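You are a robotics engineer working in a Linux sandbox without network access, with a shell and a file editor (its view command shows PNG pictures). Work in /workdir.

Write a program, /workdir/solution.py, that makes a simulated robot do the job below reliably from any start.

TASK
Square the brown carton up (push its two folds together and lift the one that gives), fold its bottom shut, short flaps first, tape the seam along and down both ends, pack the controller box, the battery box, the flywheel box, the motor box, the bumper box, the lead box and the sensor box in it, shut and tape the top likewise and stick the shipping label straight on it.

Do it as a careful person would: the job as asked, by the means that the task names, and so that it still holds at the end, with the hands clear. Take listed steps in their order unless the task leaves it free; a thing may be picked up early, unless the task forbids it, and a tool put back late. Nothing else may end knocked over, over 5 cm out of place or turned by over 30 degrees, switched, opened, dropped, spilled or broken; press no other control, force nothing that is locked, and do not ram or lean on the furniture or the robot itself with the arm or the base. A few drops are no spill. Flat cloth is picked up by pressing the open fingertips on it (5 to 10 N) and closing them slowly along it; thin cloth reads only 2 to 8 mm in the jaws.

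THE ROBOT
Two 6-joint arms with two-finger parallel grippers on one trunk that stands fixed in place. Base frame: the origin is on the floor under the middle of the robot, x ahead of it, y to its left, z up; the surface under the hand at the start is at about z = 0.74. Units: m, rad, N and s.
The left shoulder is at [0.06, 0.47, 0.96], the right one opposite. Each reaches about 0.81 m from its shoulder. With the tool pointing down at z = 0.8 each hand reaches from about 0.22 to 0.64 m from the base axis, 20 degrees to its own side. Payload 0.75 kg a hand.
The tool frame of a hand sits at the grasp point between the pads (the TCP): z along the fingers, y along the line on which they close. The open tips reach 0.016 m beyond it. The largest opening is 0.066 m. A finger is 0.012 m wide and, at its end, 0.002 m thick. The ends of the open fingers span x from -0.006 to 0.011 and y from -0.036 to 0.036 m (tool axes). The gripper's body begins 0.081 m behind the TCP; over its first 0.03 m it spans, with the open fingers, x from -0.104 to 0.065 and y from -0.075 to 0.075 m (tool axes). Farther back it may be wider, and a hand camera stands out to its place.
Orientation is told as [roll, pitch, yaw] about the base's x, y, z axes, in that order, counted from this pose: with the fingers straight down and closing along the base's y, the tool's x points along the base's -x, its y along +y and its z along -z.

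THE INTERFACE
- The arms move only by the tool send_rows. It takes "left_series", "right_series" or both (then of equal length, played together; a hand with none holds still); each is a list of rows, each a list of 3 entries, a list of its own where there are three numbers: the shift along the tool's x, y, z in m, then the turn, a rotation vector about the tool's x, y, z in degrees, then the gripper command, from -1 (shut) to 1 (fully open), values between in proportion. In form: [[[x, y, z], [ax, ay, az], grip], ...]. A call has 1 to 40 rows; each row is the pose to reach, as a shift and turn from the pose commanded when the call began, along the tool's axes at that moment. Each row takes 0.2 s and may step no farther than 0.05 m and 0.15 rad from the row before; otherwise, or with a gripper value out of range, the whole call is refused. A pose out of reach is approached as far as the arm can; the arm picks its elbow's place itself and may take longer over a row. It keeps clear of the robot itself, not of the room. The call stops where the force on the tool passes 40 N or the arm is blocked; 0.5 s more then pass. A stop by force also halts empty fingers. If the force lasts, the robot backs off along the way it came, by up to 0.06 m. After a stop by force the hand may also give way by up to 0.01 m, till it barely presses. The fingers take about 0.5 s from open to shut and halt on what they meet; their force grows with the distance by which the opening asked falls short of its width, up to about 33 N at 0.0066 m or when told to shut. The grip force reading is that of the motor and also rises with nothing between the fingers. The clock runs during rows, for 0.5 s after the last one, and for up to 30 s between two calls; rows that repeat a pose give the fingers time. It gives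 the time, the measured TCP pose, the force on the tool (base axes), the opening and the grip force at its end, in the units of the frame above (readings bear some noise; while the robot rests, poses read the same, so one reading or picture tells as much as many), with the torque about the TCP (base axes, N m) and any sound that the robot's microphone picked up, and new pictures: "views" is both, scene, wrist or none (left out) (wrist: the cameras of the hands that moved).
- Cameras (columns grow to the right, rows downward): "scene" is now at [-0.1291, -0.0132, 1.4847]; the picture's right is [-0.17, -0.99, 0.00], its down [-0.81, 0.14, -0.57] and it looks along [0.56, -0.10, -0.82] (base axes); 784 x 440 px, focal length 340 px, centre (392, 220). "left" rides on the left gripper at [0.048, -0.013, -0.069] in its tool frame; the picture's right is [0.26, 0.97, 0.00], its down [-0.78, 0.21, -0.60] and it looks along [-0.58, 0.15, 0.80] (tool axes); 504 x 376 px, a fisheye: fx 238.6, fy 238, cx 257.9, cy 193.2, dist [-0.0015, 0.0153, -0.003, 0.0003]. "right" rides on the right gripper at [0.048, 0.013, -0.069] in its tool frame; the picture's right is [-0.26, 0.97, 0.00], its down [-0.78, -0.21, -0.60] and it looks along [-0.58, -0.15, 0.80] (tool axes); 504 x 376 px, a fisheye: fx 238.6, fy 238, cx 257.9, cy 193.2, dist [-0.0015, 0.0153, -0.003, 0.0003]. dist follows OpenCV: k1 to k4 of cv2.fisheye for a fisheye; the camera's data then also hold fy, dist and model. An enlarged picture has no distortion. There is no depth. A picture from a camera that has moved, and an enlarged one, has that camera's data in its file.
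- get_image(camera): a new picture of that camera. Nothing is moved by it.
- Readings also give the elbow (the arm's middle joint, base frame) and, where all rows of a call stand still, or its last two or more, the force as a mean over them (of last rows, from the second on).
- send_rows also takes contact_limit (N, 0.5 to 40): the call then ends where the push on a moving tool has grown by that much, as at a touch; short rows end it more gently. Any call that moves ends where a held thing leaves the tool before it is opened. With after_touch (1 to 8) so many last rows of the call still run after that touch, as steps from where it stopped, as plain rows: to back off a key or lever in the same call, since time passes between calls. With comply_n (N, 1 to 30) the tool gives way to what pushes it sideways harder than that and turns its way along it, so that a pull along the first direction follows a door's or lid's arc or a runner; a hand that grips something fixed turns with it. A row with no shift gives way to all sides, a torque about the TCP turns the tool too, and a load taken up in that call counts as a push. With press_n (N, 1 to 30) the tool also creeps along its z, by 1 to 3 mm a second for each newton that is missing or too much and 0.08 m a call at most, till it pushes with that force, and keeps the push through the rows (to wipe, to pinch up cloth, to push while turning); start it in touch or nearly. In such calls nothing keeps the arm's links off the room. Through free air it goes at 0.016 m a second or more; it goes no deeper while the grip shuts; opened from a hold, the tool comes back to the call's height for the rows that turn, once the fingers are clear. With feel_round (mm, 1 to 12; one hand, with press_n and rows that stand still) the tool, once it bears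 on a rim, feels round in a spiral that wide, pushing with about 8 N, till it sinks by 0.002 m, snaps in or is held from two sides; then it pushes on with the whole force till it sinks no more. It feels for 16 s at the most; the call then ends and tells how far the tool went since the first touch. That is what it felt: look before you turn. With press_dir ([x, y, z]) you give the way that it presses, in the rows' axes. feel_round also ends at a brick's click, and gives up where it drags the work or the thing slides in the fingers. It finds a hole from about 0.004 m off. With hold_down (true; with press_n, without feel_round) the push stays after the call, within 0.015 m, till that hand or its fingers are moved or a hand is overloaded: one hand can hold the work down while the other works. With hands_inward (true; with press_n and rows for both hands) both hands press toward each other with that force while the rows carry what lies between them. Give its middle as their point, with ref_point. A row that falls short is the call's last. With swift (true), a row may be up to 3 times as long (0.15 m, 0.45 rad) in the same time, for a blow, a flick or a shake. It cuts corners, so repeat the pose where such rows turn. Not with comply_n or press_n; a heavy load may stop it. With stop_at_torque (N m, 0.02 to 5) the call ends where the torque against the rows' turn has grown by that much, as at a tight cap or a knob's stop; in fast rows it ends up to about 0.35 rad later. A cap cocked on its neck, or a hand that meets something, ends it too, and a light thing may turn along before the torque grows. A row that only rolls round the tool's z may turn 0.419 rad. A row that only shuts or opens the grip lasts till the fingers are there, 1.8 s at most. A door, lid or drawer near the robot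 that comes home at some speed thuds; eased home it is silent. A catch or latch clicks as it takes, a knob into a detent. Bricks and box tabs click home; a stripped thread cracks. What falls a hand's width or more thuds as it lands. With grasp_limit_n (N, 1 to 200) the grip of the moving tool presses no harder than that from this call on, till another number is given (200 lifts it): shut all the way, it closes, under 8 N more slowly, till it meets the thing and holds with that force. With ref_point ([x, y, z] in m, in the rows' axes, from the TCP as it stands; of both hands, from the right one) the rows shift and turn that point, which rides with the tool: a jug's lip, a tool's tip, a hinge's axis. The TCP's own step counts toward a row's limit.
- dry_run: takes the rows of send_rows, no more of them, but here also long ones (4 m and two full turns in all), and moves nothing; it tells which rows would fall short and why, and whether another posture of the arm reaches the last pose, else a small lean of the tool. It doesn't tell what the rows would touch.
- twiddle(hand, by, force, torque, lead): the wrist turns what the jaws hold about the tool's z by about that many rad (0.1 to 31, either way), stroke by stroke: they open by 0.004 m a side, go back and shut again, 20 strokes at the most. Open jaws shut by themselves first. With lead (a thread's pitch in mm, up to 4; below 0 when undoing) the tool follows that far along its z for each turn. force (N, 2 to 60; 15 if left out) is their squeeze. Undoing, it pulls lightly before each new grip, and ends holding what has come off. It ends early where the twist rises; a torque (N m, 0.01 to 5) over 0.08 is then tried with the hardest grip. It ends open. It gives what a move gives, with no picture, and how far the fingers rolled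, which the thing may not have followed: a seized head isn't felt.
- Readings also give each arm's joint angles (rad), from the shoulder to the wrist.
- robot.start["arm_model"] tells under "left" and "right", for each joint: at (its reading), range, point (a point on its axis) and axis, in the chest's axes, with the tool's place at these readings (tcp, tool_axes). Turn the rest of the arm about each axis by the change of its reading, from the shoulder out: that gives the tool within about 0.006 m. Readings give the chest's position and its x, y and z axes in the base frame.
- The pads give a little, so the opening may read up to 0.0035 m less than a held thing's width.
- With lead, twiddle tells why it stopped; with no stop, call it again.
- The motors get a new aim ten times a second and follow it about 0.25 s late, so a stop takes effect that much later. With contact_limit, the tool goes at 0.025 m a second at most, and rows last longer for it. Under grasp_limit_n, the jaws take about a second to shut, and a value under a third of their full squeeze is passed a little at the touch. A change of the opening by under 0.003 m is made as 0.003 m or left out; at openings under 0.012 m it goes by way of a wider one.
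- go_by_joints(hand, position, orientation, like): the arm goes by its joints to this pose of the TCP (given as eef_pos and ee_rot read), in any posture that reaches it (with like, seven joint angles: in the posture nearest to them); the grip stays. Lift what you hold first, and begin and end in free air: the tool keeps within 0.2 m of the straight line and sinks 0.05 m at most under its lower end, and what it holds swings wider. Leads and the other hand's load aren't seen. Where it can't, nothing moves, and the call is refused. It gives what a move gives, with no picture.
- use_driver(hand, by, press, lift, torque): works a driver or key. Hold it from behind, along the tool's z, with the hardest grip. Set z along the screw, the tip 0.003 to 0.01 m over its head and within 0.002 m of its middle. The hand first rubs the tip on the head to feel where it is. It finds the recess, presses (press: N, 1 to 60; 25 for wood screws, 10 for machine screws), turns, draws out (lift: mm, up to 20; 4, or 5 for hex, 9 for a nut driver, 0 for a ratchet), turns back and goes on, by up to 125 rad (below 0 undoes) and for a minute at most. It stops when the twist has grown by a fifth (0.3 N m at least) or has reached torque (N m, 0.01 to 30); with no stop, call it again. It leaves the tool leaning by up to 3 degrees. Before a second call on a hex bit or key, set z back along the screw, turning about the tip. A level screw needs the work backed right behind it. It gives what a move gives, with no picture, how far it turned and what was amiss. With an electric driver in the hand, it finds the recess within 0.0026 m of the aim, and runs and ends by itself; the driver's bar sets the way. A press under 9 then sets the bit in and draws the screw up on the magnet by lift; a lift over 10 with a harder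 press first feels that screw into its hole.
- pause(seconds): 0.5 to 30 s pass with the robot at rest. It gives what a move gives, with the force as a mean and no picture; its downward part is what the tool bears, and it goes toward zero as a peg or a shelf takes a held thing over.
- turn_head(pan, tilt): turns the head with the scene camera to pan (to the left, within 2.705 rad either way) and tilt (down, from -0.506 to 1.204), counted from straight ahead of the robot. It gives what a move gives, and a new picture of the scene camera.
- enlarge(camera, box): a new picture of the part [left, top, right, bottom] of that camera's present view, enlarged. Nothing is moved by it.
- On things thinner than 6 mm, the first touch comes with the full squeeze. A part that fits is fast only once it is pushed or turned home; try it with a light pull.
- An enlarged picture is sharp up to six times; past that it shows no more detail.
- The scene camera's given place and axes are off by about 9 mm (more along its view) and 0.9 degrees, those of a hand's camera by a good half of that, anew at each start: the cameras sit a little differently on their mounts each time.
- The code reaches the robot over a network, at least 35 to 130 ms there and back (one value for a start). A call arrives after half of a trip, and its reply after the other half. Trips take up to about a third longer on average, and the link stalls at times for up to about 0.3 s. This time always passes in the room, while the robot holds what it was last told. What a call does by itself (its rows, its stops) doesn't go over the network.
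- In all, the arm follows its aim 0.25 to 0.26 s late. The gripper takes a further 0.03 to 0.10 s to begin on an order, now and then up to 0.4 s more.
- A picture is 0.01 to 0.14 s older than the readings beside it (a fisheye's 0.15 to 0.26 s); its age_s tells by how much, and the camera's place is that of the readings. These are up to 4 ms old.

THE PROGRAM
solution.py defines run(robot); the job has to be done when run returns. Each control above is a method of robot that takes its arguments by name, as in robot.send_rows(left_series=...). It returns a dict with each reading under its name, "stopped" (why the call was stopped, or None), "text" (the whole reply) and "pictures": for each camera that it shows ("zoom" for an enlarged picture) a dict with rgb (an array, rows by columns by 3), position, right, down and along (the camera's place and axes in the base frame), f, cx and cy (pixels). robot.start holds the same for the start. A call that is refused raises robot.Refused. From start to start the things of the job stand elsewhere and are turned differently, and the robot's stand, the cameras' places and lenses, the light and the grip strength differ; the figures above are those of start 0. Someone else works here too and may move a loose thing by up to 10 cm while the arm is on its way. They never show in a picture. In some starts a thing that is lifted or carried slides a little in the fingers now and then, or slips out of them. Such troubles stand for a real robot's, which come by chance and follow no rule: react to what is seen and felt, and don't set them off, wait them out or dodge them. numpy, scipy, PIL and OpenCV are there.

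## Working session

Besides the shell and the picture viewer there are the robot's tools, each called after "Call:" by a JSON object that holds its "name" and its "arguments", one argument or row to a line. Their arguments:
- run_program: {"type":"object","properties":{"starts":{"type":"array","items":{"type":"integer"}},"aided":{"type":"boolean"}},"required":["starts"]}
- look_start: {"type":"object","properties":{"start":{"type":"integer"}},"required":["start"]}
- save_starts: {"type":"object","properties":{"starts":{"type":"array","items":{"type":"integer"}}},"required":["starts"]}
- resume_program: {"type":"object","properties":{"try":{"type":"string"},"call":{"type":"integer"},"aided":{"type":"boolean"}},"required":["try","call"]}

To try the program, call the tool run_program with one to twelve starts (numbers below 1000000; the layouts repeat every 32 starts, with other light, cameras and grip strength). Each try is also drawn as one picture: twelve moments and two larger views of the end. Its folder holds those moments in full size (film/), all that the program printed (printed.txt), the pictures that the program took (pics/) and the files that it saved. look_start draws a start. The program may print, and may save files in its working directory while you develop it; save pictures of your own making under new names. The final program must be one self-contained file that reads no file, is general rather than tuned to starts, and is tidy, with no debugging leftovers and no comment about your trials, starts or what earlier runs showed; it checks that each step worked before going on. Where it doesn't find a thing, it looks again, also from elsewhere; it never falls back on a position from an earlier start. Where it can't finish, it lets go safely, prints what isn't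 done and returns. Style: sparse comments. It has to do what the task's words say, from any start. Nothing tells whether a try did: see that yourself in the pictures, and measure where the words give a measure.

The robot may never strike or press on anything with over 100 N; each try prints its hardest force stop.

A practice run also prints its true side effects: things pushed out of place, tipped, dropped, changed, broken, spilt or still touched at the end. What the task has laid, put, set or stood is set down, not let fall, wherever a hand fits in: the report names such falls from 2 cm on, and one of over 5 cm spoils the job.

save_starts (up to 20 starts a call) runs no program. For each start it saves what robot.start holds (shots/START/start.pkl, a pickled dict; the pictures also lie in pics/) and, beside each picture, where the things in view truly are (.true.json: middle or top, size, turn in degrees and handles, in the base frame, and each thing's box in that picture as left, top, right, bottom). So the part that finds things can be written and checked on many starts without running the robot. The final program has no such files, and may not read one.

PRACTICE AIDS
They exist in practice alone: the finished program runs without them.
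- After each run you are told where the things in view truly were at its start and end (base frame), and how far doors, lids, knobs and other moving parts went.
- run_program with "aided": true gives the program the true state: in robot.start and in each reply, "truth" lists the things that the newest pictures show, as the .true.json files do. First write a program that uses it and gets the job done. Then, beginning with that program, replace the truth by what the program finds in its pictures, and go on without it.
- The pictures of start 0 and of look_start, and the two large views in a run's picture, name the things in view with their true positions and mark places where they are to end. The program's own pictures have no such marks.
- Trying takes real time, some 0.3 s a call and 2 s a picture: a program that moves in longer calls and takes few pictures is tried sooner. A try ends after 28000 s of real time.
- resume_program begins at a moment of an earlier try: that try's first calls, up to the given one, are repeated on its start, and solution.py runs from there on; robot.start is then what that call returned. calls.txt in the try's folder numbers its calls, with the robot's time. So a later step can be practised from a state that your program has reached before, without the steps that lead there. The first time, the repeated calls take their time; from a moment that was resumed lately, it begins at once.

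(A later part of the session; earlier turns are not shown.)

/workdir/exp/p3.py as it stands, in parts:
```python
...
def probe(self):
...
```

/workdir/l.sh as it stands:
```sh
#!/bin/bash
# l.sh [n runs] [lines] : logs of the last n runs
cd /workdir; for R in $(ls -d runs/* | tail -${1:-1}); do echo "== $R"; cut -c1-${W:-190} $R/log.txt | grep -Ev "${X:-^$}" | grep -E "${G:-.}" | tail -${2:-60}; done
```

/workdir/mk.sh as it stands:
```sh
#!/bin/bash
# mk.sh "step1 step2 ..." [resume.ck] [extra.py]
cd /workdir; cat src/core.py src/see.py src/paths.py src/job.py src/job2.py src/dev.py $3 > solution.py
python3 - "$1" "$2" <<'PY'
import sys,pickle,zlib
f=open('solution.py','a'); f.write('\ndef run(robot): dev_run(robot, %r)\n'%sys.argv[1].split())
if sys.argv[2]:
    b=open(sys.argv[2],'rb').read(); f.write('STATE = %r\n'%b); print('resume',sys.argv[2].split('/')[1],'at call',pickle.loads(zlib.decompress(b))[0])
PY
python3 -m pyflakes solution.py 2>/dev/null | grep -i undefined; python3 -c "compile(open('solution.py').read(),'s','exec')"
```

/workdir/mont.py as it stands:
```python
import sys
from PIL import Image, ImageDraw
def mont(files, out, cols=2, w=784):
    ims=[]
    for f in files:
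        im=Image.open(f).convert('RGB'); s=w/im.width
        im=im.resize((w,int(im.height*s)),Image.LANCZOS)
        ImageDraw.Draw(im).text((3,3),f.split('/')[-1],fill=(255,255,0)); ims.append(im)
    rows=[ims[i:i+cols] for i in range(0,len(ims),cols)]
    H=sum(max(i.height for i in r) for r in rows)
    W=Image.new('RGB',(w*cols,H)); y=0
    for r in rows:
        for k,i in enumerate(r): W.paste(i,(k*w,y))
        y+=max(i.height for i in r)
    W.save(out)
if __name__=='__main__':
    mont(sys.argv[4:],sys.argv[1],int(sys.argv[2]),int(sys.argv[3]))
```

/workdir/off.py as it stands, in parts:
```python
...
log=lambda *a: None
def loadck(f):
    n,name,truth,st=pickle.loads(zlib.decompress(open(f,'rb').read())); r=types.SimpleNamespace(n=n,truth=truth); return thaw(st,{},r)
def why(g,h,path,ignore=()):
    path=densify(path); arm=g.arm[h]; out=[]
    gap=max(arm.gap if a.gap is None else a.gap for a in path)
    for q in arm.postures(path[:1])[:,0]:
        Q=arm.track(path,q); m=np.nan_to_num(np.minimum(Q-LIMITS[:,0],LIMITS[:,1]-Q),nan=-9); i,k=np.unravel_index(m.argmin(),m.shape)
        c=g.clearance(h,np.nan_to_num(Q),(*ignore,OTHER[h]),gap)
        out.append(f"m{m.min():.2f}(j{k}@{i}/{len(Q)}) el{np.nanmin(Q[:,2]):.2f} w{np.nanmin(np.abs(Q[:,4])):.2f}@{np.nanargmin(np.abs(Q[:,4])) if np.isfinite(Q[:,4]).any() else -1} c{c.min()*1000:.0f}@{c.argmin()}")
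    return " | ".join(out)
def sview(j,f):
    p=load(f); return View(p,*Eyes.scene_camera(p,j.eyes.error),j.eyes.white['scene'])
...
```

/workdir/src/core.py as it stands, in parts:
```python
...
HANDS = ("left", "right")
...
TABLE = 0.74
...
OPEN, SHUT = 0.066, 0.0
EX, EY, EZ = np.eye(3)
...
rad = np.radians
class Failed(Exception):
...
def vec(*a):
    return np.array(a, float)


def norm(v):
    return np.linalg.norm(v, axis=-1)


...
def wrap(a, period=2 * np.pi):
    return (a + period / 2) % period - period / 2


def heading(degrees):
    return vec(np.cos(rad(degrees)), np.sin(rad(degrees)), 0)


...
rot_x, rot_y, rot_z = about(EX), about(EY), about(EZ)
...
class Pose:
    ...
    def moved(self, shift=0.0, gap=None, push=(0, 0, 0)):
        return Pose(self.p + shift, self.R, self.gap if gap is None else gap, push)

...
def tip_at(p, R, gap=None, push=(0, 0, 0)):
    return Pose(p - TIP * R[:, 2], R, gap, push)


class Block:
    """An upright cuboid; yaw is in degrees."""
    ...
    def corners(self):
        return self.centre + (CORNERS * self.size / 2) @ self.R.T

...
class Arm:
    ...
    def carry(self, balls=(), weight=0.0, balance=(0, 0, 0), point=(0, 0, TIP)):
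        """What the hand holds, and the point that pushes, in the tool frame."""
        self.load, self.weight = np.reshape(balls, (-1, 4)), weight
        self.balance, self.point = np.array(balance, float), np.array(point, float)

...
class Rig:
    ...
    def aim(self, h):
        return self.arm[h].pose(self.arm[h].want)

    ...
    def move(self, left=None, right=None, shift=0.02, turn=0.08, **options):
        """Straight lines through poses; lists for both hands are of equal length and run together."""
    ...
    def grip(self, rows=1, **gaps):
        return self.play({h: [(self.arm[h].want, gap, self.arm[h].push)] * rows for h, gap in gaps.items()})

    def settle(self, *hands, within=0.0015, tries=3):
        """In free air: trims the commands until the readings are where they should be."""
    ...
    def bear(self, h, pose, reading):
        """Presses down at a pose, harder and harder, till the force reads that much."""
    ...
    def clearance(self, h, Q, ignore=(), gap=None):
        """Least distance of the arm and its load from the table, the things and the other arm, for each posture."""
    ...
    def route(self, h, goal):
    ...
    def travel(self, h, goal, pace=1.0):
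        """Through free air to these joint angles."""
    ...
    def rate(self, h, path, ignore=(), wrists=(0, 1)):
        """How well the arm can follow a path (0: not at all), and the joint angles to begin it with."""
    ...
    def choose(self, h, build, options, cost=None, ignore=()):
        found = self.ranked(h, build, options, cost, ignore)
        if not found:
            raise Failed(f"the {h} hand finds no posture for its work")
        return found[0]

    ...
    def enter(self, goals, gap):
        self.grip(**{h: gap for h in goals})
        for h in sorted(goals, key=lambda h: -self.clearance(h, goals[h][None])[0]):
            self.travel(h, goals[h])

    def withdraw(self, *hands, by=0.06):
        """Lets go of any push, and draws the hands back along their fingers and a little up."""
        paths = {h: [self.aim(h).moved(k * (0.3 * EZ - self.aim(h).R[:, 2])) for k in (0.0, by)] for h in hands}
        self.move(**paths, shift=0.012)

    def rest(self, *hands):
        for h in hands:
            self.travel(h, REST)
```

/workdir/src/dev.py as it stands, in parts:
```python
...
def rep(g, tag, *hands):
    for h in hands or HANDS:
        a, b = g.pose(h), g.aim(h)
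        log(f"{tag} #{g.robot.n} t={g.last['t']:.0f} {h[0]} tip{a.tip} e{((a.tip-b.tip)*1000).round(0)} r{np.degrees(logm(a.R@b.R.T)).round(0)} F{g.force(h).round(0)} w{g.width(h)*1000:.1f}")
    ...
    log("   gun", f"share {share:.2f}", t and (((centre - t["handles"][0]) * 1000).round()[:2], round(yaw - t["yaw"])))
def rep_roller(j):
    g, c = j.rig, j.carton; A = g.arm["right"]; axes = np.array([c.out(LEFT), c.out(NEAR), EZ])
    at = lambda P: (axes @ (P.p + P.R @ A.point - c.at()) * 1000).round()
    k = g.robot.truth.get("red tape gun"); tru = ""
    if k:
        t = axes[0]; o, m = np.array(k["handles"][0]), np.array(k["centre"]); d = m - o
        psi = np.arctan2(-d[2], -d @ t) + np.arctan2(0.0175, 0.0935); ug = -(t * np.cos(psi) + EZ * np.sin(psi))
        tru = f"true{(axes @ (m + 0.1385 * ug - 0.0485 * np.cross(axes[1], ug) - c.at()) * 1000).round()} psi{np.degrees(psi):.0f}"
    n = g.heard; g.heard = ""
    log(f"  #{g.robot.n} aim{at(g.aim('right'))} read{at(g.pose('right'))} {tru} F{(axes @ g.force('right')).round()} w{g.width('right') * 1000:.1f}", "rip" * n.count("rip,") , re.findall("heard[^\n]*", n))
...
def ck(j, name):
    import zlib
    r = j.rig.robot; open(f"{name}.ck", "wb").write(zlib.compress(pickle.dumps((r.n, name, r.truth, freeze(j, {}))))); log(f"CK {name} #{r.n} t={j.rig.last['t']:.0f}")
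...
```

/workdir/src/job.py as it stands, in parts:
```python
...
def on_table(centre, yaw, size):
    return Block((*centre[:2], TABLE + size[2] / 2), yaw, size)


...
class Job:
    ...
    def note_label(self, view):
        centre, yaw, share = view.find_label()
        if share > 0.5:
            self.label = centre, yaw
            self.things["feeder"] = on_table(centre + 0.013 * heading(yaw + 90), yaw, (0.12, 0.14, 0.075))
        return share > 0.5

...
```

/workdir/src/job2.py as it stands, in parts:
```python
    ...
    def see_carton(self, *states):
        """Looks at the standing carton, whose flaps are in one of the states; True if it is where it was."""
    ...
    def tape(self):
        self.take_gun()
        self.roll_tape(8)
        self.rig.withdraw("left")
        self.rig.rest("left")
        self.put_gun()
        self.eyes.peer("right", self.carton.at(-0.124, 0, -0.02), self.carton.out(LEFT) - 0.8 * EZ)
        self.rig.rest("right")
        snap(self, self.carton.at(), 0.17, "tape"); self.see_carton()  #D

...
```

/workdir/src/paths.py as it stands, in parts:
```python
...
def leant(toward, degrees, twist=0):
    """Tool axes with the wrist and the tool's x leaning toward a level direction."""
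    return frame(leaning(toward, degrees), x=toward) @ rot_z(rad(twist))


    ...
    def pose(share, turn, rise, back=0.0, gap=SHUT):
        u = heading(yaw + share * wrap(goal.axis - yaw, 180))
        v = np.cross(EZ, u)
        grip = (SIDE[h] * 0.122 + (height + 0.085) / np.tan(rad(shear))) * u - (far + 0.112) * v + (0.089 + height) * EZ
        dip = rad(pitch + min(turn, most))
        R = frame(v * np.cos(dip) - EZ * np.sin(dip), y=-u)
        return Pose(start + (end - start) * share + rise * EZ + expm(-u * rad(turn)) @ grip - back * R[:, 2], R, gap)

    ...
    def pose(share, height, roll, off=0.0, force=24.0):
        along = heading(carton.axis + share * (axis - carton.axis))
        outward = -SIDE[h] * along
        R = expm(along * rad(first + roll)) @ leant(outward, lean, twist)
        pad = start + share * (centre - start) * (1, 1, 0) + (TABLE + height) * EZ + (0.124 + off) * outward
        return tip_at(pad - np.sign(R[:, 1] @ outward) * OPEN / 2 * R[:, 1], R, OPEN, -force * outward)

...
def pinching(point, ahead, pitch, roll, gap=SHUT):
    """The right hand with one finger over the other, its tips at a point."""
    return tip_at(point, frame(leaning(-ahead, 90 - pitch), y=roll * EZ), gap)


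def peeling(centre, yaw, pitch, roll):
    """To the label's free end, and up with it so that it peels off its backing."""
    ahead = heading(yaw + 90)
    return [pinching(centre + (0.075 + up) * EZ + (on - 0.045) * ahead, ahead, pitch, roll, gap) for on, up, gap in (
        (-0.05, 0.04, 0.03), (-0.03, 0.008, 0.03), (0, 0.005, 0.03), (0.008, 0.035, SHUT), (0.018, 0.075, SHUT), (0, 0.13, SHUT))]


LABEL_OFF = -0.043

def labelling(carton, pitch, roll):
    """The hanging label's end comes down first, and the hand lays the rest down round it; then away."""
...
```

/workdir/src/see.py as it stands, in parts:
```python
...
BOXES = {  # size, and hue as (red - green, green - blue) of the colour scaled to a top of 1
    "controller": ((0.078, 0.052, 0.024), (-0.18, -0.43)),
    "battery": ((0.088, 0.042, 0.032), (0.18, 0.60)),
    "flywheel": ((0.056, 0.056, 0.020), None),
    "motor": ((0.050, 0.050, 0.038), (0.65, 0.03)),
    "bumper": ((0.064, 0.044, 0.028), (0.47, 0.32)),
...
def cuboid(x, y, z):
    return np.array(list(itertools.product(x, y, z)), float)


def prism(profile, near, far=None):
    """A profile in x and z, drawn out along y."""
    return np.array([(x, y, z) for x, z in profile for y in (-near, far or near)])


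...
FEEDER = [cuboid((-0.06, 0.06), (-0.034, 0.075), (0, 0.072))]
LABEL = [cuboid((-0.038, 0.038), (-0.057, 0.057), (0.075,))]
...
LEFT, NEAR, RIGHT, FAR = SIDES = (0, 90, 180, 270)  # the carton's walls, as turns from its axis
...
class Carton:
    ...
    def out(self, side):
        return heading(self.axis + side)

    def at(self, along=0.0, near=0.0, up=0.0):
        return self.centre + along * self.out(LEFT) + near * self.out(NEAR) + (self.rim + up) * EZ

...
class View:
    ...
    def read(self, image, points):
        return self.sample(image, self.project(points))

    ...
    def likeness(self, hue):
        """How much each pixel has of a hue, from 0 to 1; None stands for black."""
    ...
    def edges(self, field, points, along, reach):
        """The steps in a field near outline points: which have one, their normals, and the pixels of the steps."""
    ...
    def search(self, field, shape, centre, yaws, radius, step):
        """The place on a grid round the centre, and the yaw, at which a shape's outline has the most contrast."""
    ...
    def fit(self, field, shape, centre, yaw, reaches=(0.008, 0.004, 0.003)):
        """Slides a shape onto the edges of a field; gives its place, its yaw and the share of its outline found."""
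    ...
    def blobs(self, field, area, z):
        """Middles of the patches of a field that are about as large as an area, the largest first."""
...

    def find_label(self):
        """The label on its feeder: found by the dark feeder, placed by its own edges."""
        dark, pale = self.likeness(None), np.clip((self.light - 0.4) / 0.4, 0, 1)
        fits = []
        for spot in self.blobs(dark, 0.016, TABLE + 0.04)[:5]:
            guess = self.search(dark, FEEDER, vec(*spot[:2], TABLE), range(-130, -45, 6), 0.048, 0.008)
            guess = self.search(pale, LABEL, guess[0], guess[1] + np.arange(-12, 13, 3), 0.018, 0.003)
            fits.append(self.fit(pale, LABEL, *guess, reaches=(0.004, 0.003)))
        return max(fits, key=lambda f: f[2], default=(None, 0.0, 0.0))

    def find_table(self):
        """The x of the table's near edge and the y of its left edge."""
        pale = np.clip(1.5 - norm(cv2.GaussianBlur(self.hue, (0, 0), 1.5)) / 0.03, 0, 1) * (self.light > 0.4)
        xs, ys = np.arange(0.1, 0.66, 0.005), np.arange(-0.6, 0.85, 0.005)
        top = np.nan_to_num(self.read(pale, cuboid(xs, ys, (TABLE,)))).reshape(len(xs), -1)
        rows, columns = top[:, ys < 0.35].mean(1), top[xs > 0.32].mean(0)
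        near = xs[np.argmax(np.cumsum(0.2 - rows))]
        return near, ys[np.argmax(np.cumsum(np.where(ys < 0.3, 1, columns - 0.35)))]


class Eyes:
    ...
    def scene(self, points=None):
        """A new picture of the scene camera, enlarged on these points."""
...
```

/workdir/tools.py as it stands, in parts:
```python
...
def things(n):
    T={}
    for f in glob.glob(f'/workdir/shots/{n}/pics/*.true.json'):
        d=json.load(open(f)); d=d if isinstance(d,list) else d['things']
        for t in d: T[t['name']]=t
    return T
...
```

```bash
cd /workdir && python3 mont.py pics/m.png 3 520 runs/085_start0/pics/751_right.png runs/085_start0/pics/752_zoom.png runs/085_start0/pics/760_zoom.png runs/085_start0/pics/768_zoom.png runs/085_start0/pics/771_zoom.png runs/085_start0/pics/775_zoom.png; cat > /tmp/a.py <<'E'
exec(open('/workdir/off.py').read())
j=loadck('runs/084_start0/probe.ck'); g=j.rig
for k,b in g.things.items(): print(k,b.centre,round(b.yaw),b.size)
j.carton
lay,away=labelling(j.carton,28,1)
s,q=g.rate('right',lay+away,('carton',))
q0=g.arm['right'].want
print(np.degrees(q0).round(),np.degrees(q).round())
r=g.route('right',q); print([np.degrees(x).round() for x in r])
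for x in np.linspace(q0,q,9): P=g.arm['right'].pose(x); print(P.tip,P.R[:,2],P.R[:,1], g.clearance('right',x[None]))
E
./mk.sh "x" >/dev/null; python3 /tmp/a.py
```

```text
deck [-0.31  0.    0.42] 0 [1.    1.6   0.835]
mast [-0.17  0.    1.2 ] 0 [0.16 0.2  0.8 ]
leaflet [0.92 0.   0.9 ] 0 [0.4 0.7 0.4]
controller [ 0.408 -0.088  0.758] 123 [0.078 0.052 0.024]
battery [ 0.41  -0.088  0.786] 123 [0.088 0.042 0.032]
flywheel [ 0.368 -0.024  0.756] 123 [0.056 0.056 0.02 ]
motor [ 0.368 -0.024  0.785] 123 [0.05  0.05  0.038]
bumper [0.329 0.036 0.76 ] 123 [0.064 0.044 0.028]
lead [0.329 0.036 0.787] 123 [0.07  0.04  0.026]
sensor [ 0.368 -0.024  0.815] 123 [0.038 0.052 0.022]
feeder [ 0.701 -0.329  0.777] -89 [0.12  0.14  0.075]
carton [ 0.348 -0.174  0.794] 134 [0.248 0.178 0.109]
handle [ 0.38  -0.424  0.763] -9 [0.13  0.024 0.046]
roll [ 0.535 -0.437  0.77 ] -9 [0.175 0.115 0.06 ]
[  19.   23.  106. -133.   23. -124.] [ 20.  34.  78.  55. 100. -28.]
[array([ 14.,  25.,  87., -43.,  60., -79.]), array([ 20.,  34.,  78.,  55., 100., -28.])]
[ 0.645 -0.331  0.945] [ 0.927  0.022 -0.375] [0.375 0.009 0.927] [0.074]
[ 0.652 -0.376  0.952] [ 0.907 -0.216 -0.361] [ 0.199 -0.536  0.82 ] [0.07]
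[ 0.635 -0.418  0.936] [ 0.777 -0.432 -0.458] [-0.16  -0.839  0.521] [0.096]
[ 0.597 -0.436  0.903] [ 0.549 -0.543 -0.635] [-0.566 -0.801  0.196] [0.078]
[ 0.545 -0.421  0.866] [ 0.261 -0.496 -0.828] [-0.876 -0.482  0.013] [0.055]
[ 0.49  -0.37   0.843] [-0.039 -0.289 -0.957] [-0.997 -0.052  0.056] [0.043]
[ 0.442 -0.297  0.848] [-0.302  0.029 -0.953] [-0.909  0.294  0.297] [0.026]
[ 0.408 -0.218  0.89 ] [-0.499  0.368 -0.784] [-0.658  0.428  0.619] [0.039]
[ 0.391 -0.157  0.963] [-0.618  0.631 -0.469] [-0.328  0.336  0.883] [0.09]
```

View /workdir/pics/m.png

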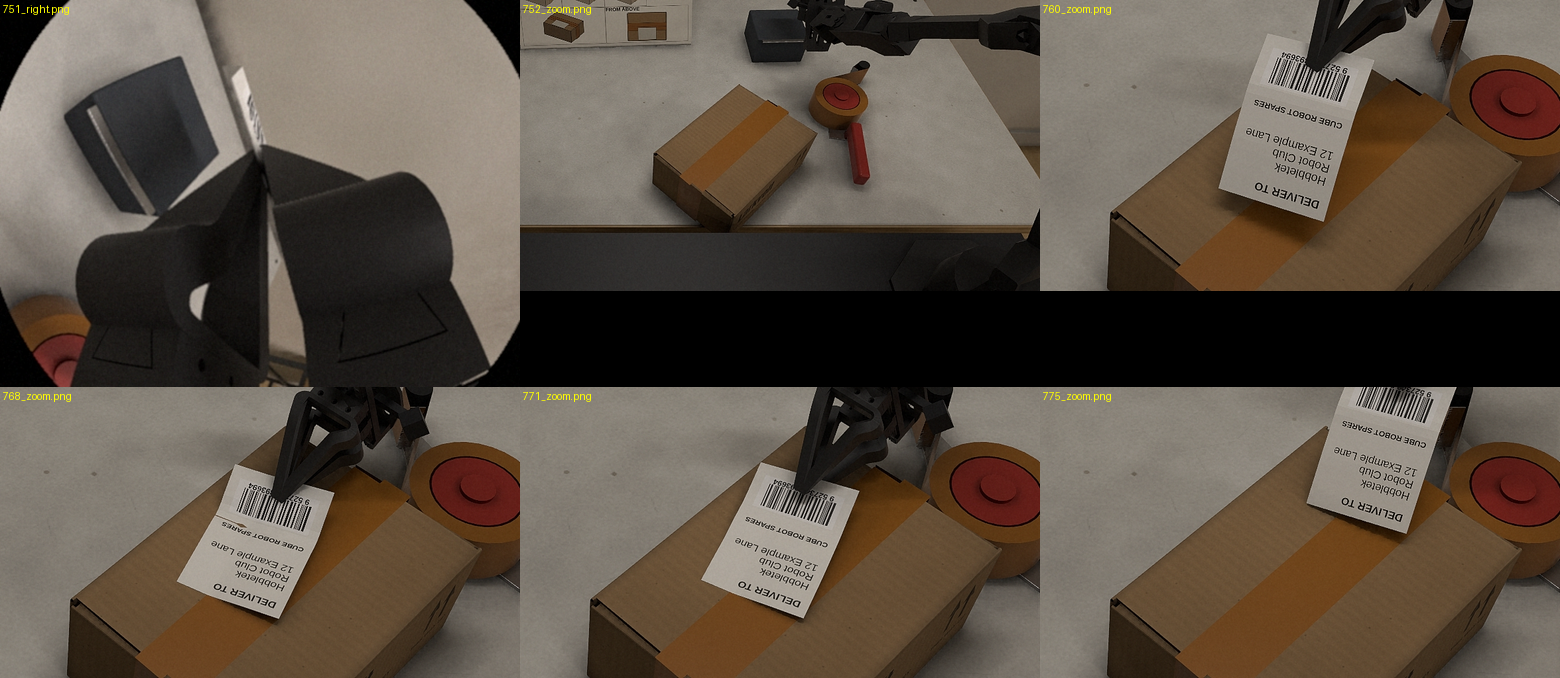

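```bash
cd /workdir && python3 - <<'E'
import re
s=open('src/paths.py').read()
i=s.index('LABEL_OFF = -0.043')
s=s[:i]+'''LABEL_LOAD = [(x, 0, z, 0.032) for x in (-0.016, 0.016) for z in (0.035, 0.07, 0.1)]
LABEL_OFF = -0.043


def labelling(spot, axis, pitch, roll):
    """The hanging label's end comes down first, and the hand lays the rest down round it; then the way out."""
    ahead, first = heading(axis), pitch + 13
    arc = [(0.057 - 0.094 * np.cos(rad(a)), 0.002 + 0.094 * np.sin(rad(a))) for a in (first, first - 12, 16, 6)]
    way = [(arc[0][0], arc[0][1] + 0.05), *arc, (-0.04, 0.013), (-0.085, 0.013), (-0.12, 0.07)]
    poses = [pinching(spot + along * ahead + up * EZ, ahead, pitch, roll) for along, up in way]
    return poses[:5], [pose.moved(gap=0.012) for pose in poses[5:]]


def dabbing(carton, along, up=0.0, gap=0.034):
    """The left hand's fingertips on the label, one to either side of its middle line."""
    return tip_at(carton.at(along, LABEL_OFF, 0.008 + up), leant(carton.out(-10), 45), gap)
'''
open('src/paths.py','w').write(s)
s=open('src/see.py').read()
s=s.replace('''    def find_table(self):''','''    def find_laid_label(self, spot, axis, raised):
        """The label on the carton, with its right end raised by so much."""
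        pale = np.clip(1.4 - norm(cv2.GaussianBlur(self.hue, (0, 0), 1)) / 0.16, 0, 1)
        shape = [prism([(-0.057, raised), (0.057, 0.001)], 0.038)]
        guess = self.search(pale, shape, spot, axis + np.arange(-28, 29, 4), 0.032, 0.004)
        return self.fit(pale, shape, *guess, reaches=(0.005, 0.003))

    def find_table(self):''')
open('src/see.py','w').write(s)
open('src/job2.py','a').write('''
    # -------------------------------------------------------------- label

    def see_label(self):
        was = self.label
        if was and self.note_label(self.eyes.scene(on_table(was[0], 0, (0.4, 0.4, 0.08)).corners())):
            return norm(self.label[0] - was[0]) < 0.006 and abs(self.label[1] - was[1]) < 4
        self.rig.rest("right")
        if not self.note_label(self.eyes.scene(cuboid((0.3, 0.85), (-0.7, 0.1), (TABLE, TABLE + 0.08)))):
            raise Failed("the label is not to be seen")
        return False

    def peel_label(self):
        rig = self.rig
        for _ in range(4):
            self.see_label()
            how, q = rig.choose("right", lambda *how: peeling(*self.label, *how), itertools.product((15, 22, 30, 38), (1, -1)),
                                lambda pitch, roll: 0.005 * pitch, ("feeder",))
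            path = peeling(*self.label, *how)
            rig.enter({"right": q}, path[0].gap)
            if not self.see_label():
                continue
            rig.move(right=path[1], shift=0.01)
            rig.settle("right")
            if rig.move(right=path[2], shift=0.005):
                rig.grip(3, right=SHUT)
                log("peel", how); rep(rig, "pinch", "right")  #D
                rig.move(right=path[3:], shift=0.005)
                rig.arm["right"].carry(LABEL_LOAD)
                return
            rig.move(right=path[1::-1], shift=0.01)
        raise Failed("the label cannot be taken off its feeder")

    def look_at_top(self, raised):
        spot = self.carton.at(0, LABEL_OFF)
        found = self.eyes.scene(Block(spot, 0, (0.2, 0.3, 0.04)).corners()).find_laid_label(spot, self.carton.axis, raised)
        cmp_label(self, *found)  #D
        return found

    def lay_label(self):
        """Lays the label loosely on the top and shifts it till it is straight; gives the hand's way out, if it has the label."""
        rig = self.rig
        for _ in range(4):
            self.drag_shut()
            carton = self.carton
            goal = spot, axis = carton.at(0, LABEL_OFF), carton.axis
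            how, q = rig.choose("right", lambda *how: sum(labelling(spot, axis, *how), []), itertools.product((28, 32, 36), (1, -1)),
                                lambda pitch, roll: 0.01 * pitch, ("carton", "left"))
            rig.travel("right", q, pace=0.6)
            waiting = [dabbing(carton, 0.11, 0.05), dabbing(carton, 0.05), dabbing(carton, -0.05)]
            rig.enter({"left": rig.choose("left", lambda: waiting, [()], ignore=("carton", "right"))[1]}, waiting[0].gap)
            if self.see_carton():
                break
            rig.rest("left")
        lay, away = labelling(spot, axis, *how)
        log("lay", how)  #D
        for attempt in range(5):
            rig.move(right=lay[1 + 2 * (attempt > 0):], shift=0.005)
            centre, yaw, share = self.look_at_top(0.015)
            if share < 0.35:
                rig.move(right=lay[::-1], shift=0.01)
                return None
            if norm(centre - goal[0]) < 0.003 and abs(yaw - goal[1]) < 1.5 or attempt == 4:
                return away
            rig.move(right=lay[3], shift=0.005)
            spot, axis = goal[0] + rot_z(rad(goal[1] - yaw)) @ (spot - centre), axis + goal[1] - yaw
            lay, away = labelling(spot, axis, *how)

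    def drag_shut(self):
        self.see_carton()

    def dab(self, along, gap=0.034):
        rig = self.rig
        rig.move(left=[rig.aim("left").moved(0.01 * EZ), dabbing(self.carton, along, 0.01, gap)], shift=0.008)
        rig.bear("left", dabbing(self.carton, along, 0, gap), 12)
        rep(rig, "dab", "left")  #D

    def stick_label(self):
        rig = self.rig
        for _ in range(3):
            self.peel_label()
            away = self.lay_label()
            if away:
                break
            rig.arm["right"].carry()
            rig.rest(*HANDS)
        else:
            raise Failed("the label does not come off its feeder")
        ck(self, "laid")  #D
        rig.move(left=dabbing(self.carton, 0.045, 0.02), shift=0.01)
        for along in (0.045, 0.027, 0.009, -0.009):
            self.dab(along)
            self.look_at_top(0.015)  #D
        rig.grip(3, right=away[0].gap)
        rig.arm["right"].carry()
        for pose in away:
            rig.move(right=pose, shift=0.004)
            rep(rig, "away", "right"); self.look_at_top(0.01)  #D
        rig.rest("right")
        for along in (-0.022, -0.035, -0.048):
            self.dab(along)
            self.look_at_top(0.001)  #D
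        rig.withdraw("left")
        rig.rest("left")
        self.see_carton()
        self.look_at_top(0.001)
''')
s=open('src/dev.py').read()
s=s.replace('def rep_roller(j):','''def cmp_label(j, centre, yaw, share):
    t = j.rig.robot.truth.get("shipping label"); c = j.carton; e = ""
    loc = lambda p: ((p - c.at(0, LABEL_OFF)) @ np.array([c.out(LEFT), c.out(NEAR)]).T * 1000).round()
    k = j.rig.robot.truth.get("brown carton inside")
    if t and k: e = "true", loc(np.array(t["centre"]) - k["top"] + c.centre), round(wrap(t["yaw"] + 90 - k["yaw"], 180), 1), "tilt", t.get("tilt"), t["foot_top_z"]
    log("   label", loc(centre), f"{yaw - c.axis:.1f} share {share:.2f}", *e)
def rep_roller(j):''')
open('src/dev.py','w').write(s)
E
./mk.sh "tape stick_label" runs/082_start0/tape.ck
cat > /tmp/a.py <<'E'
exec(open('/workdir/off.py').read())
j=loadck('runs/085_start0/laid.ck'); g=j.rig; c=j.carton
for f in ('768','771'):
    v=sview(j,f'runs/085_start0/pics/{f}_zoom.png'); r=v.find_laid_label(c.at(0,LABEL_OFF),c.axis,.018); print((r[0]-c.at())@np.array([c.out(0),c.out(90)]).T, r[1]-c.axis, r[2])
E
python3 /tmp/a.py; sed -n 1,30p plan1.py | cut -c1-220
```

```text
resume 082_start0 at call 666
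[-0.009 -0.028] 18.333296982074074 0.7167816176151327
[-0.012 -0.027] 18.551875543064966 0.8281137150766735
# offline planning check of clear() with true positions
exec(open('tools.py').read()); exec(compile(open('src/paths.py').read(),'src/paths.py','exec')); exec(compile(open('src/job.py').read()+open('src/job2.py').read(),'job','exec'))
import types,time
log=lambda *a: None
EDG=[[0.23, 0.5], [0.23, 0.44], [0.25, 0.51], [0.25, 0.55], [0.23, 0.5], [0.22, 0.5], [0.29, 0.61], [0.29, 0.59], [0.23, 0.42], [0.22, 0.65], [0.26, 0.45], [0.23, 0.53], [0.26, 0.55], [0.29, 0.56], [0.23, 0.5], [0.25, 0.
def world(n):
    T=things(n); j=Job(types.SimpleNamespace(start=pickle.load(open(f'shots/{n}/start.pkl','rb')))); g=j.rig; g.last=dict(g.last)
    for h in HANDS: g.last[h+'_joint angles']=np.insert(REST,2,0); g.arm[h].lose(REST)
    g.rest=lambda *a: None; j.survey=lambda: None; j.edges=EDG[n]
    t=T['brown carton inside']; u=heading(t['yaw']); j.flat=(vec(*t['top'][:2],TABLE)+.085*u+.045*np.cross(EZ,u),t['yaw']); j.things['flat']=on_table(*j.flat,(.41,.273,.012))
    for k in BOXES:
        if k+' box' in T: t=T[k+' box']; j.things[k]=Block(t['centre'],t['yaw'],t['size'])
        else: j.things[k]=on_table(vec(.6,-.1,0),30,BOXES[k][0])
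    return j
if __name__=='__main__':
  ims=[]
  for n in range(16):
    j=world(n); out=[]; t0=time.time(); im=np.full((240,420,3),255,np.uint8)
    def poly(b,c,th=1): P=b.corners()[[0,2,6,4]]; cv2.polylines(im,[np.int32(np.c_[(.68-P[:,1])*400,(.75-P[:,0])*400])],True,c,th)
    for k in BOXES: poly(j.things[k],(180,180,180))
    j.take=lambda h,name,how,q: out.append(f'{name[:3]}{h[0]}{how}') or True
    j.put=lambda h,name,spot,*a: j.things.__setitem__(name,spot)
    try: j.clear()
    except Failed as e: out.append('FAIL')
    print(n,' '.join(out).replace(', ',','),round(time.time()-t0))
    for b in j.work_room(): poly(b,(200,150,80))
    for k in BOXES: poly(j.things[k],(0,0,255),2)
    poly(Block((j.edges[0]+.3,j.edges[1]-.64,0),0,(.6,1.28,0)),(0,150,0)); ims.append(im)
  sheet(ims,4,420)
```

Call:
{"name": "resume_program", "arguments": {
  "try": "082_start0",
  "call": 666,
  "aided": true
}}

```text
start 0: the program ran to its end; ended at 1523 s after 32 calls; force stops 0; side effects: none; picture: runs/086_start0/film.png
truly, at the start (base frame, m): controller box middle [0.504, 0.351, 0.752], turned -90.0 degrees; brown carton inside top [0.357, -0.026, 0.828], turned -94.0 degrees; battery box middle [0.346, 0.275, 0.756], turned 169.0 degrees; flywheel box middle [0.573, -0.086, 0.75], turned 89.0 degrees; motor box middle [0.469, 0.225, 0.759], turned -131.0 degrees; bumper box middle [0.613, 0.326, 0.754], turned -10.0 degrees; lead box middle [0.589, -0.2, 0.753], turned 131.0 degrees; sensor box middle [0.63, 0.07, 0.751], turned 156.0 degrees; shipping label middle [0.682, -0.331, 0.815], turned -88.0 degrees; brown carton front bottom flap middle [0.308, -0.022, 0.742], turned to 0.0 degrees (shut 90.0, open 0.0); brown carton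 back bottom flap middle [0.295, -0.191, 0.752], turned to 0.0 degrees (shut 90.0, open 0.0); brown carton left bottom flap middle [0.315, 0.013, 0.749], turned to 0.0 degrees (shut 90.0, open 0.0); brown carton back wall middle [0.388, -0.199, 0.752], turned to 178.0 degrees (shut 90.0, open 0.0); brown carton left wall middle [0.404, 0.006, 0.749], turned to 2.0 degrees (shut 90.0, open 0.0); brown carton left top flap middle [0.494, -0.001, 0.749], turned to 0.0 degrees (shut 90.0, open 0.0); brown carton front top flap middle [0.495, -0.037, 0.742], turned to 0.0 degrees (shut 90.0, open 0.0)
truly, at the end (base frame, m): brown carton middle [0.406, -0.115, 0.792], turned -46.0 degrees; brown carton inside top [0.343, -0.175, 0.748], turned -46.0 degrees; shipping label middle [0.682, -0.331, 0.815], turned -88.0 degrees; red tape gun middle [0.464, -0.429, 0.769], turned -10.0 degrees; brown carton right top flap middle [0.399, -0.235, 0.839], turned to 90.0 degrees (shut 90.0, open 0.0); brown carton right wall middle [0.429, -0.265, 0.792], turned to 88.0 degrees (shut 90.0, open 0.0); brown carton back top flap middle [0.316, -0.209, 0.843], turned to 90.1 degrees (shut 90.0, open 0.0); brown carton back wall middle [0.284, -0.239, 0.792], turned to 92.0 degrees (shut 90.0, open 0.0)
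truly, parts that move: brown carton front bottom flap turns from 90 (shut) to 0 (open) degrees: 0 at the start, 0 to 0 on the way, 0 at the end; brown carton back bottom flap turns from 90 (shut) to 0 (open) degrees: 0 at the start, 0 to 0 on the way, 0 at the end; brown carton left bottom flap turns from 90 (shut) to 0 (open) degrees: 0 at the start, 0 to 0 on the way, 0 at the end; brown carton back wall turns from 90 (shut) to 0 (open) degrees: 178 at the start, 92 to 178 on the way, 92 at the end; brown carton left wall turns from 90 (shut) to 0 (open) degrees: 2 at the start, 2 to 88 on the way, 88 at the end; brown carton left top flap turns from 90 (shut) to 0 (open) degrees: 0 at the start, 0 to 90 on the way, 90 at the end; brown carton front top flap turns from 90 (shut) to 0 (open) degrees: 0 at the start, 0 to 90.3 on the way, 90.3 at the end; brown carton right top flap turns from 90 (shut) to 0 (open) degrees: 90 at the start, 90 to 90 on the way, 90 at the end
```

```bash
cd /workdir && ./l.sh 1 30; ls runs/086_start0/pics/*png | tail -4 | xargs python3 mont.py pics/m.png 2 600
```

```text
== runs/086_start0
FAIL   File "solution.py", line 2187, in dev_run
    (getattr(j, s) if hasattr(j, s) else lambda: globals()[s](j))(); ck(j, s)
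    ~~~~~~~~~~~~~~~~~~~~~~~~~~~~~~~~~~~~~~~~~~~~~~~~~~~~~~~~~~~~~^^
  File "solution.py", line 2041, in stick_label
    self.peel_label()
    ~~~~~~~~~~~~~~~^^
  File "solution.py", line 1992, in peel_label
    raise Failed("the label cannot be taken off its feeder")
<run_path>.Failed: the label cannot be taken off its feeder
```

View /workdir/pics/m.png

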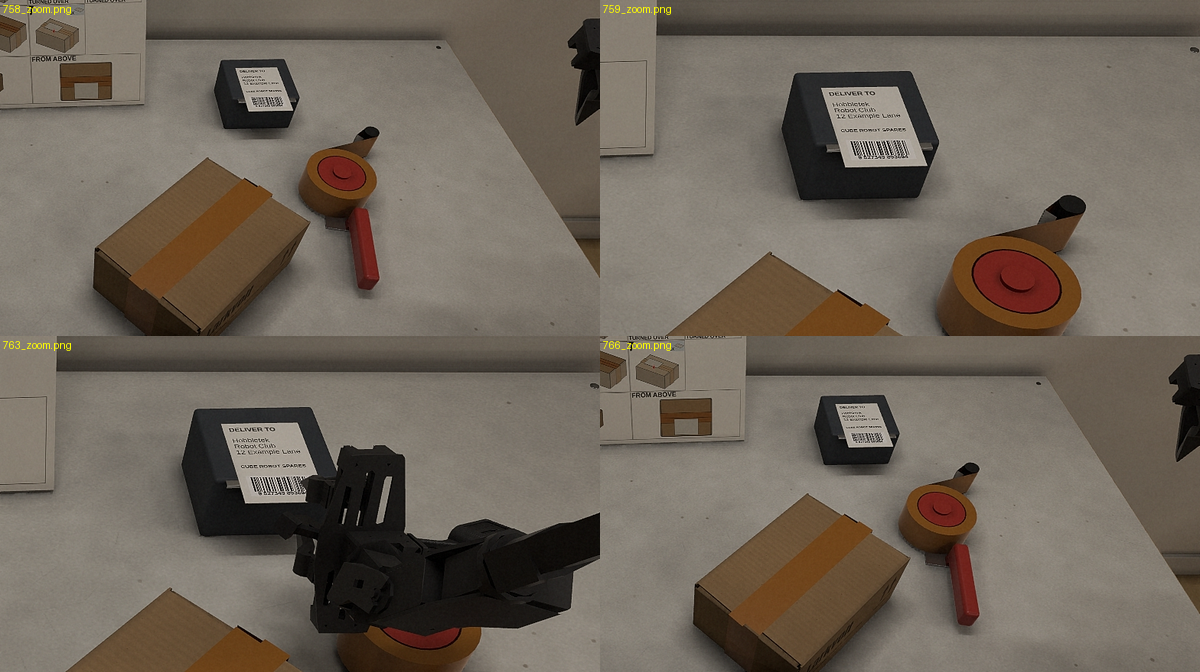

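```bash
cd /workdir && python3 - <<'E'
s=open('src/see.py').read()
a=s.index('    def find_label(self):'); b=s.index('    def find_laid_label')
s=s[:a]+'''    def find_label(self, near=None):
        """The label on its feeder: looked for where it was and at the dark feeder, and placed by its own edges."""
        dark, pale = self.likeness(None), np.clip((self.light - 0.4) / 0.4, 0, 1)
        guesses = [self.search(dark, FEEDER, vec(*spot[:2], TABLE), range(-130, -45, 6), 0.048, 0.008)
                   for spot in self.blobs(dark, 0.016, TABLE + 0.04)[:5]] + ([near] if near else [])
        guesses = [self.search(pale, LABEL, centre, yaw + np.arange(-12, 13, 3), 0.018, 0.003) for centre, yaw in guesses]
        fits = [self.fit(pale, LABEL, *guess, reaches=(0.004, 0.003)) for guess in guesses]
        return max(fits, key=lambda f: f[2], default=(None, 0.0, 0.0))

'''+s[b:]
open('src/see.py','w').write(s)
s=open('src/job.py').read()
s=s.replace('view.find_label()','view.find_label(self.label)')
open('src/job.py','w').write(s)
E
./mk.sh "tape stick_label" runs/082_start0/tape.ck
```

```text
resume 082_start0 at call 666
```

Call:
{"name": "resume_program", "arguments": {
  "try": "082_start0",
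  "call": 666,
  "aided": true
}}

```text
start 0: the program ran to its end; ended at 1444 s after 12 calls; force stops 0; side effects: sp label is still touched; picture: runs/087_start0/film.png
truly, at the start (base frame, m): controller box middle [0.504, 0.351, 0.752], turned -90.0 degrees; brown carton inside top [0.357, -0.026, 0.828], turned -94.0 degrees; battery box middle [0.346, 0.275, 0.756], turned 169.0 degrees; flywheel box middle [0.573, -0.086, 0.75], turned 89.0 degrees; motor box middle [0.469, 0.225, 0.759], turned -131.0 degrees; bumper box middle [0.613, 0.326, 0.754], turned -10.0 degrees; lead box middle [0.589, -0.2, 0.753], turned 131.0 degrees; sensor box middle [0.63, 0.07, 0.751], turned 156.0 degrees; shipping label middle [0.682, -0.331, 0.815], turned -88.0 degrees; brown carton front bottom flap middle [0.308, -0.022, 0.742], turned to 0.0 degrees (shut 90.0, open 0.0); brown carton back bottom flap middle [0.295, -0.191, 0.752], turned to 0.0 degrees (shut 90.0, open 0.0); brown carton left bottom flap middle [0.315, 0.013, 0.749], turned to 0.0 degrees (shut 90.0, open 0.0); brown carton back wall middle [0.388, -0.199, 0.752], turned to 178.0 degrees (shut 90.0, open 0.0); brown carton left wall middle [0.404, 0.006, 0.749], turned to 2.0 degrees (shut 90.0, open 0.0); brown carton left top flap middle [0.494, -0.001, 0.749], turned to 0.0 degrees (shut 90.0, open 0.0); brown carton front top flap middle [0.495, -0.037, 0.742], turned to 0.0 degrees (shut 90.0, open 0.0)
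truly, at the end (base frame, m): brown carton middle [0.406, -0.115, 0.792], turned -46.0 degrees; shipping label middle [0.671, -0.33, 0.913], turned -89.0 degrees; label feeder middle [0.708, -0.33, 0.777], turned -88.0 degrees; red tape gun middle [0.464, -0.429, 0.769], turned -10.0 degrees; brown carton right wall middle [0.429, -0.265, 0.792], turned to 88.0 degrees (shut 90.0, open 0.0); brown carton right top flap middle [0.399, -0.235, 0.839], turned to 90.0 degrees (shut 90.0, open 0.0); brown carton front top flap middle [0.375, -0.145, 0.843], turned to 90.3 degrees (shut 90.0, open 0.0); brown carton back top flap middle [0.316, -0.209, 0.843], turned to 90.1 degrees (shut 90.0, open 0.0); brown carton back wall middle [0.284, -0.239, 0.792], turned to 92.0 degrees (shut 90.0, open 0.0); brown carton left top flap middle [0.292, -0.119, 0.839], turned to 90.0 degrees (shut 90.0, open 0.0)
truly, parts that move: brown carton front bottom flap turns from 90 (shut) to 0 (open) degrees: 0 at the start, 0 to 0 on the way, 0 at the end; brown carton back bottom flap turns from 90 (shut) to 0 (open) degrees: 0 at the start, 0 to 0 on the way, 0 at the end; brown carton left bottom flap turns from 90 (shut) to 0 (open) degrees: 0 at the start, 0 to 0 on the way, 0 at the end; brown carton back wall turns from 90 (shut) to 0 (open) degrees: 178 at the start, 92 to 178 on the way, 92 at the end; brown carton left wall turns from 90 (shut) to 0 (open) degrees: 2 at the start, 2 to 88 on the way, 88 at the end; brown carton left top flap turns from 90 (shut) to 0 (open) degrees: 0 at the start, 0 to 90 on the way, 90 at the end; brown carton front top flap turns from 90 (shut) to 0 (open) degrees: 0 at the start, 0 to 90.3 on the way, 90.3 at the end; brown carton right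 top flap turns from 90 (shut) to 0 (open) degrees: 90 at the start, 90 to 90 on the way, 90 at the end
```

```bash
cd /workdir && ./l.sh 1 50; ls runs/087_start0/pics/*png | tail -15 | awk 'NR==2||NR==6||NR==7||NR==9||NR==13||NR==15' | xargs python3 mont.py pics/m.png 3 480
```

```text
== runs/087_start0
peel (22, 1)
pinch #676 t=1438 r tip[ 0.644 -0.331  0.824] e[ 2. -0.  4.] r[-0. -1. -0.] F[-11.  -2.  10.] w0.1
   carton [ 0.347 -0.173] 134 (90, 90, 90, 90) share 0.86 err [4. 2.] 0 tilt None bb90 bt90 bw92 fb90 ft90 lb90 lt90 lw88 rb90 rt90 rw88
FAIL     away = self.lay_label()
  File "solution.py", line 2006, in lay_label
    how, q = rig.choose("right", lambda *how: sum(labelling(spot, axis, *how), []), itertools.product((28, 32, 36), (1, -1)),
             ~~~~~~~~~~^^^^^^^^^^^^^^^^^^^^^^^^^^^^^^^^^^^^^^^^^^^^^^^^^^^^^^^^^^^^^^^^^^^^^^^^^^^^^^^^^^^^^^^^^^^^^^^^^^^^^^
                        lambda pitch, roll: 0.01 * pitch, ("carton", "left"))
                        ^^^^^^^^^^^^^^^^^^^^^^^^^^^^^^^^^^^^^^^^^^^^^^^^^^^^^
  File "solution.py", line 501, in choose
    raise Failed(f"the {h} hand finds no posture for its work")
<run_path>.Failed: the right hand finds no posture for its work
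```

View /workdir/pics/m.png

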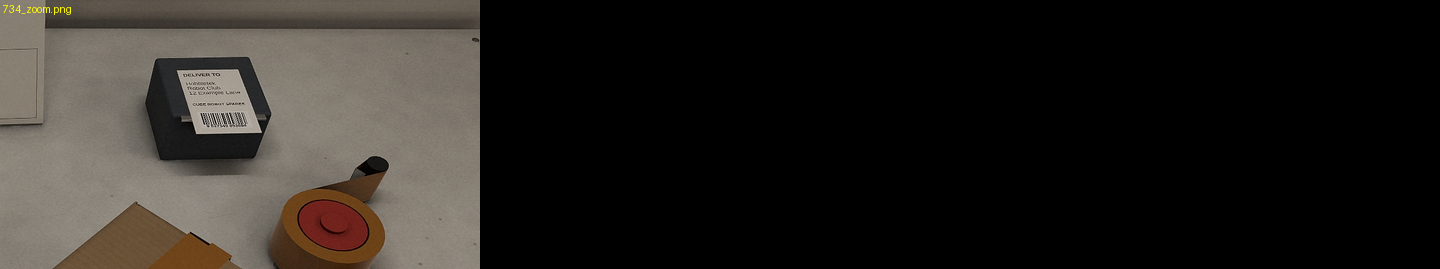

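```bash
cd /workdir && python3 - <<'E'
s=open('src/job2.py').read()
s=s.replace('''        self.rig.rest("left")
        self.see_carton()

    def restage''','''        self.rig.rest("left")
        for name in BOXES:
            del self.things[name]

    def restage''')
s=s.replace('''    def stick_label(self):
        rig = self.rig
''','''    def stick_label(self):
        rig = self.rig
        [self.things.pop(k, None) for k in BOXES]  #D
''')
open('src/job2.py','w').write(s)
E
./mk.sh "tape stick_label" runs/082_start0/tape.ck
cat > /tmp/a.py <<'E'
exec(open('/workdir/off.py').read())
j=loadck('runs/084_start0/probe.ck'); g=j.rig; c=j.carton
[j.things.pop(k, None) for k in BOXES]
g.arm['right'].carry(LABEL_LOAD)
for how in itertools.product((28,36),(1,-1)): print(how, why(g,'right',sum(labelling(c.at(0,LABEL_OFF),c.axis,*how),[]),('carton',)))
print(why(g,'left',[dabbing(c, 0.11, 0.05), dabbing(c, 0.05), dabbing(c, -0.05)],('carton',)))
E
python3 /tmp/a.py
```

```text
resume 082_start0 at call 666
(28, 1) m0.31(j4@11/12) el1.09 w1.63@5 c45@5 | m-0.03(j4@11/12) el1.09 w1.61@5 c45@5
(28, -1) m0.31(j4@11/12) el1.09 w1.63@5 c45@5 | m-0.03(j4@11/12) el1.09 w1.61@5 c45@5
(36, 1) m0.39(j4@12/13) el1.13 w1.54@6 c35@6 | m0.05(j4@12/13) el1.13 w1.52@6 c35@6
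(36, -1) m0.34(j5@0/13) el1.13 w1.54@6 c35@6 | m0.05(j4@12/13) el1.13 w1.52@6 c35@6
m0.17(j1@7/8) el0.69 w0.31@2 c86@3 | m0.00(j3@7/8) el0.69 w0.27@2 c86@3
```

Call:
{"name": "resume_program", "arguments": {
  "try": "082_start0",
  "call": 666,
  "aided": true
}}

```text
start 0: the program ran to its end; ended at 1535 s after 63 calls; force stops 0; side effects: none; picture: runs/088_start0/film.png
truly, at the start (base frame, m): controller box middle [0.504, 0.351, 0.752], turned -90.0 degrees; brown carton inside top [0.357, -0.026, 0.828], turned -94.0 degrees; battery box middle [0.346, 0.275, 0.756], turned 169.0 degrees; flywheel box middle [0.573, -0.086, 0.75], turned 89.0 degrees; motor box middle [0.469, 0.225, 0.759], turned -131.0 degrees; bumper box middle [0.613, 0.326, 0.754], turned -10.0 degrees; lead box middle [0.589, -0.2, 0.753], turned 131.0 degrees; sensor box middle [0.63, 0.07, 0.751], turned 156.0 degrees; shipping label middle [0.682, -0.331, 0.815], turned -88.0 degrees; brown carton front bottom flap middle [0.308, -0.022, 0.742], turned to 0.0 degrees (shut 90.0, open 0.0); brown carton back bottom flap middle [0.295, -0.191, 0.752], turned to 0.0 degrees (shut 90.0, open 0.0); brown carton left bottom flap middle [0.315, 0.013, 0.749], turned to 0.0 degrees (shut 90.0, open 0.0); brown carton back wall middle [0.388, -0.199, 0.752], turned to 178.0 degrees (shut 90.0, open 0.0); brown carton left wall middle [0.404, 0.006, 0.749], turned to 2.0 degrees (shut 90.0, open 0.0); brown carton left top flap middle [0.494, -0.001, 0.749], turned to 0.0 degrees (shut 90.0, open 0.0); brown carton front top flap middle [0.495, -0.037, 0.742], turned to 0.0 degrees (shut 90.0, open 0.0)
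truly, at the end (base frame, m): brown carton middle [0.411, -0.114, 0.792], turned -45.0 degrees; brown carton inside top [0.349, -0.175, 0.748], turned -45.0 degrees; shipping label middle [0.377, -0.145, 0.845], turned 46.0 degrees; red tape gun middle [0.464, -0.429, 0.769], turned -10.0 degrees; brown carton right top flap middle [0.405, -0.234, 0.839], turned to 90.0 degrees (shut 90.0, open 0.0); brown carton back top flap middle [0.322, -0.21, 0.843], turned to 89.8 degrees (shut 90.0, open 0.0); brown carton right wall middle [0.437, -0.264, 0.792], turned to 88.0 degrees (shut 90.0, open 0.0); brown carton back wall middle [0.291, -0.24, 0.792], turned to 92.0 degrees (shut 90.0, open 0.0)
truly, parts that move: brown carton front bottom flap turns from 90 (shut) to 0 (open) degrees: 0 at the start, 0 to 0 on the way, 0 at the end; brown carton back bottom flap turns from 90 (shut) to 0 (open) degrees: 0 at the start, 0 to 0 on the way, 0 at the end; brown carton left bottom flap turns from 90 (shut) to 0 (open) degrees: 0 at the start, 0 to 0 on the way, 0 at the end; brown carton back wall turns from 90 (shut) to 0 (open) degrees: 178 at the start, 92 to 178 on the way, 92 at the end; brown carton left wall turns from 90 (shut) to 0 (open) degrees: 2 at the start, 2 to 88 on the way, 88 at the end; brown carton left top flap turns from 90 (shut) to 0 (open) degrees: 0 at the start, 0 to 90 on the way, 90 at the end; brown carton front top flap turns from 90 (shut) to 0 (open) degrees: 0 at the start, 0 to 90.3 on the way, 90.2 at the end; brown carton right top flap turns from 90 (shut) to 0 (open) degrees: 90 at the start, 89.9 to 90 on the way, 90 at the end
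```

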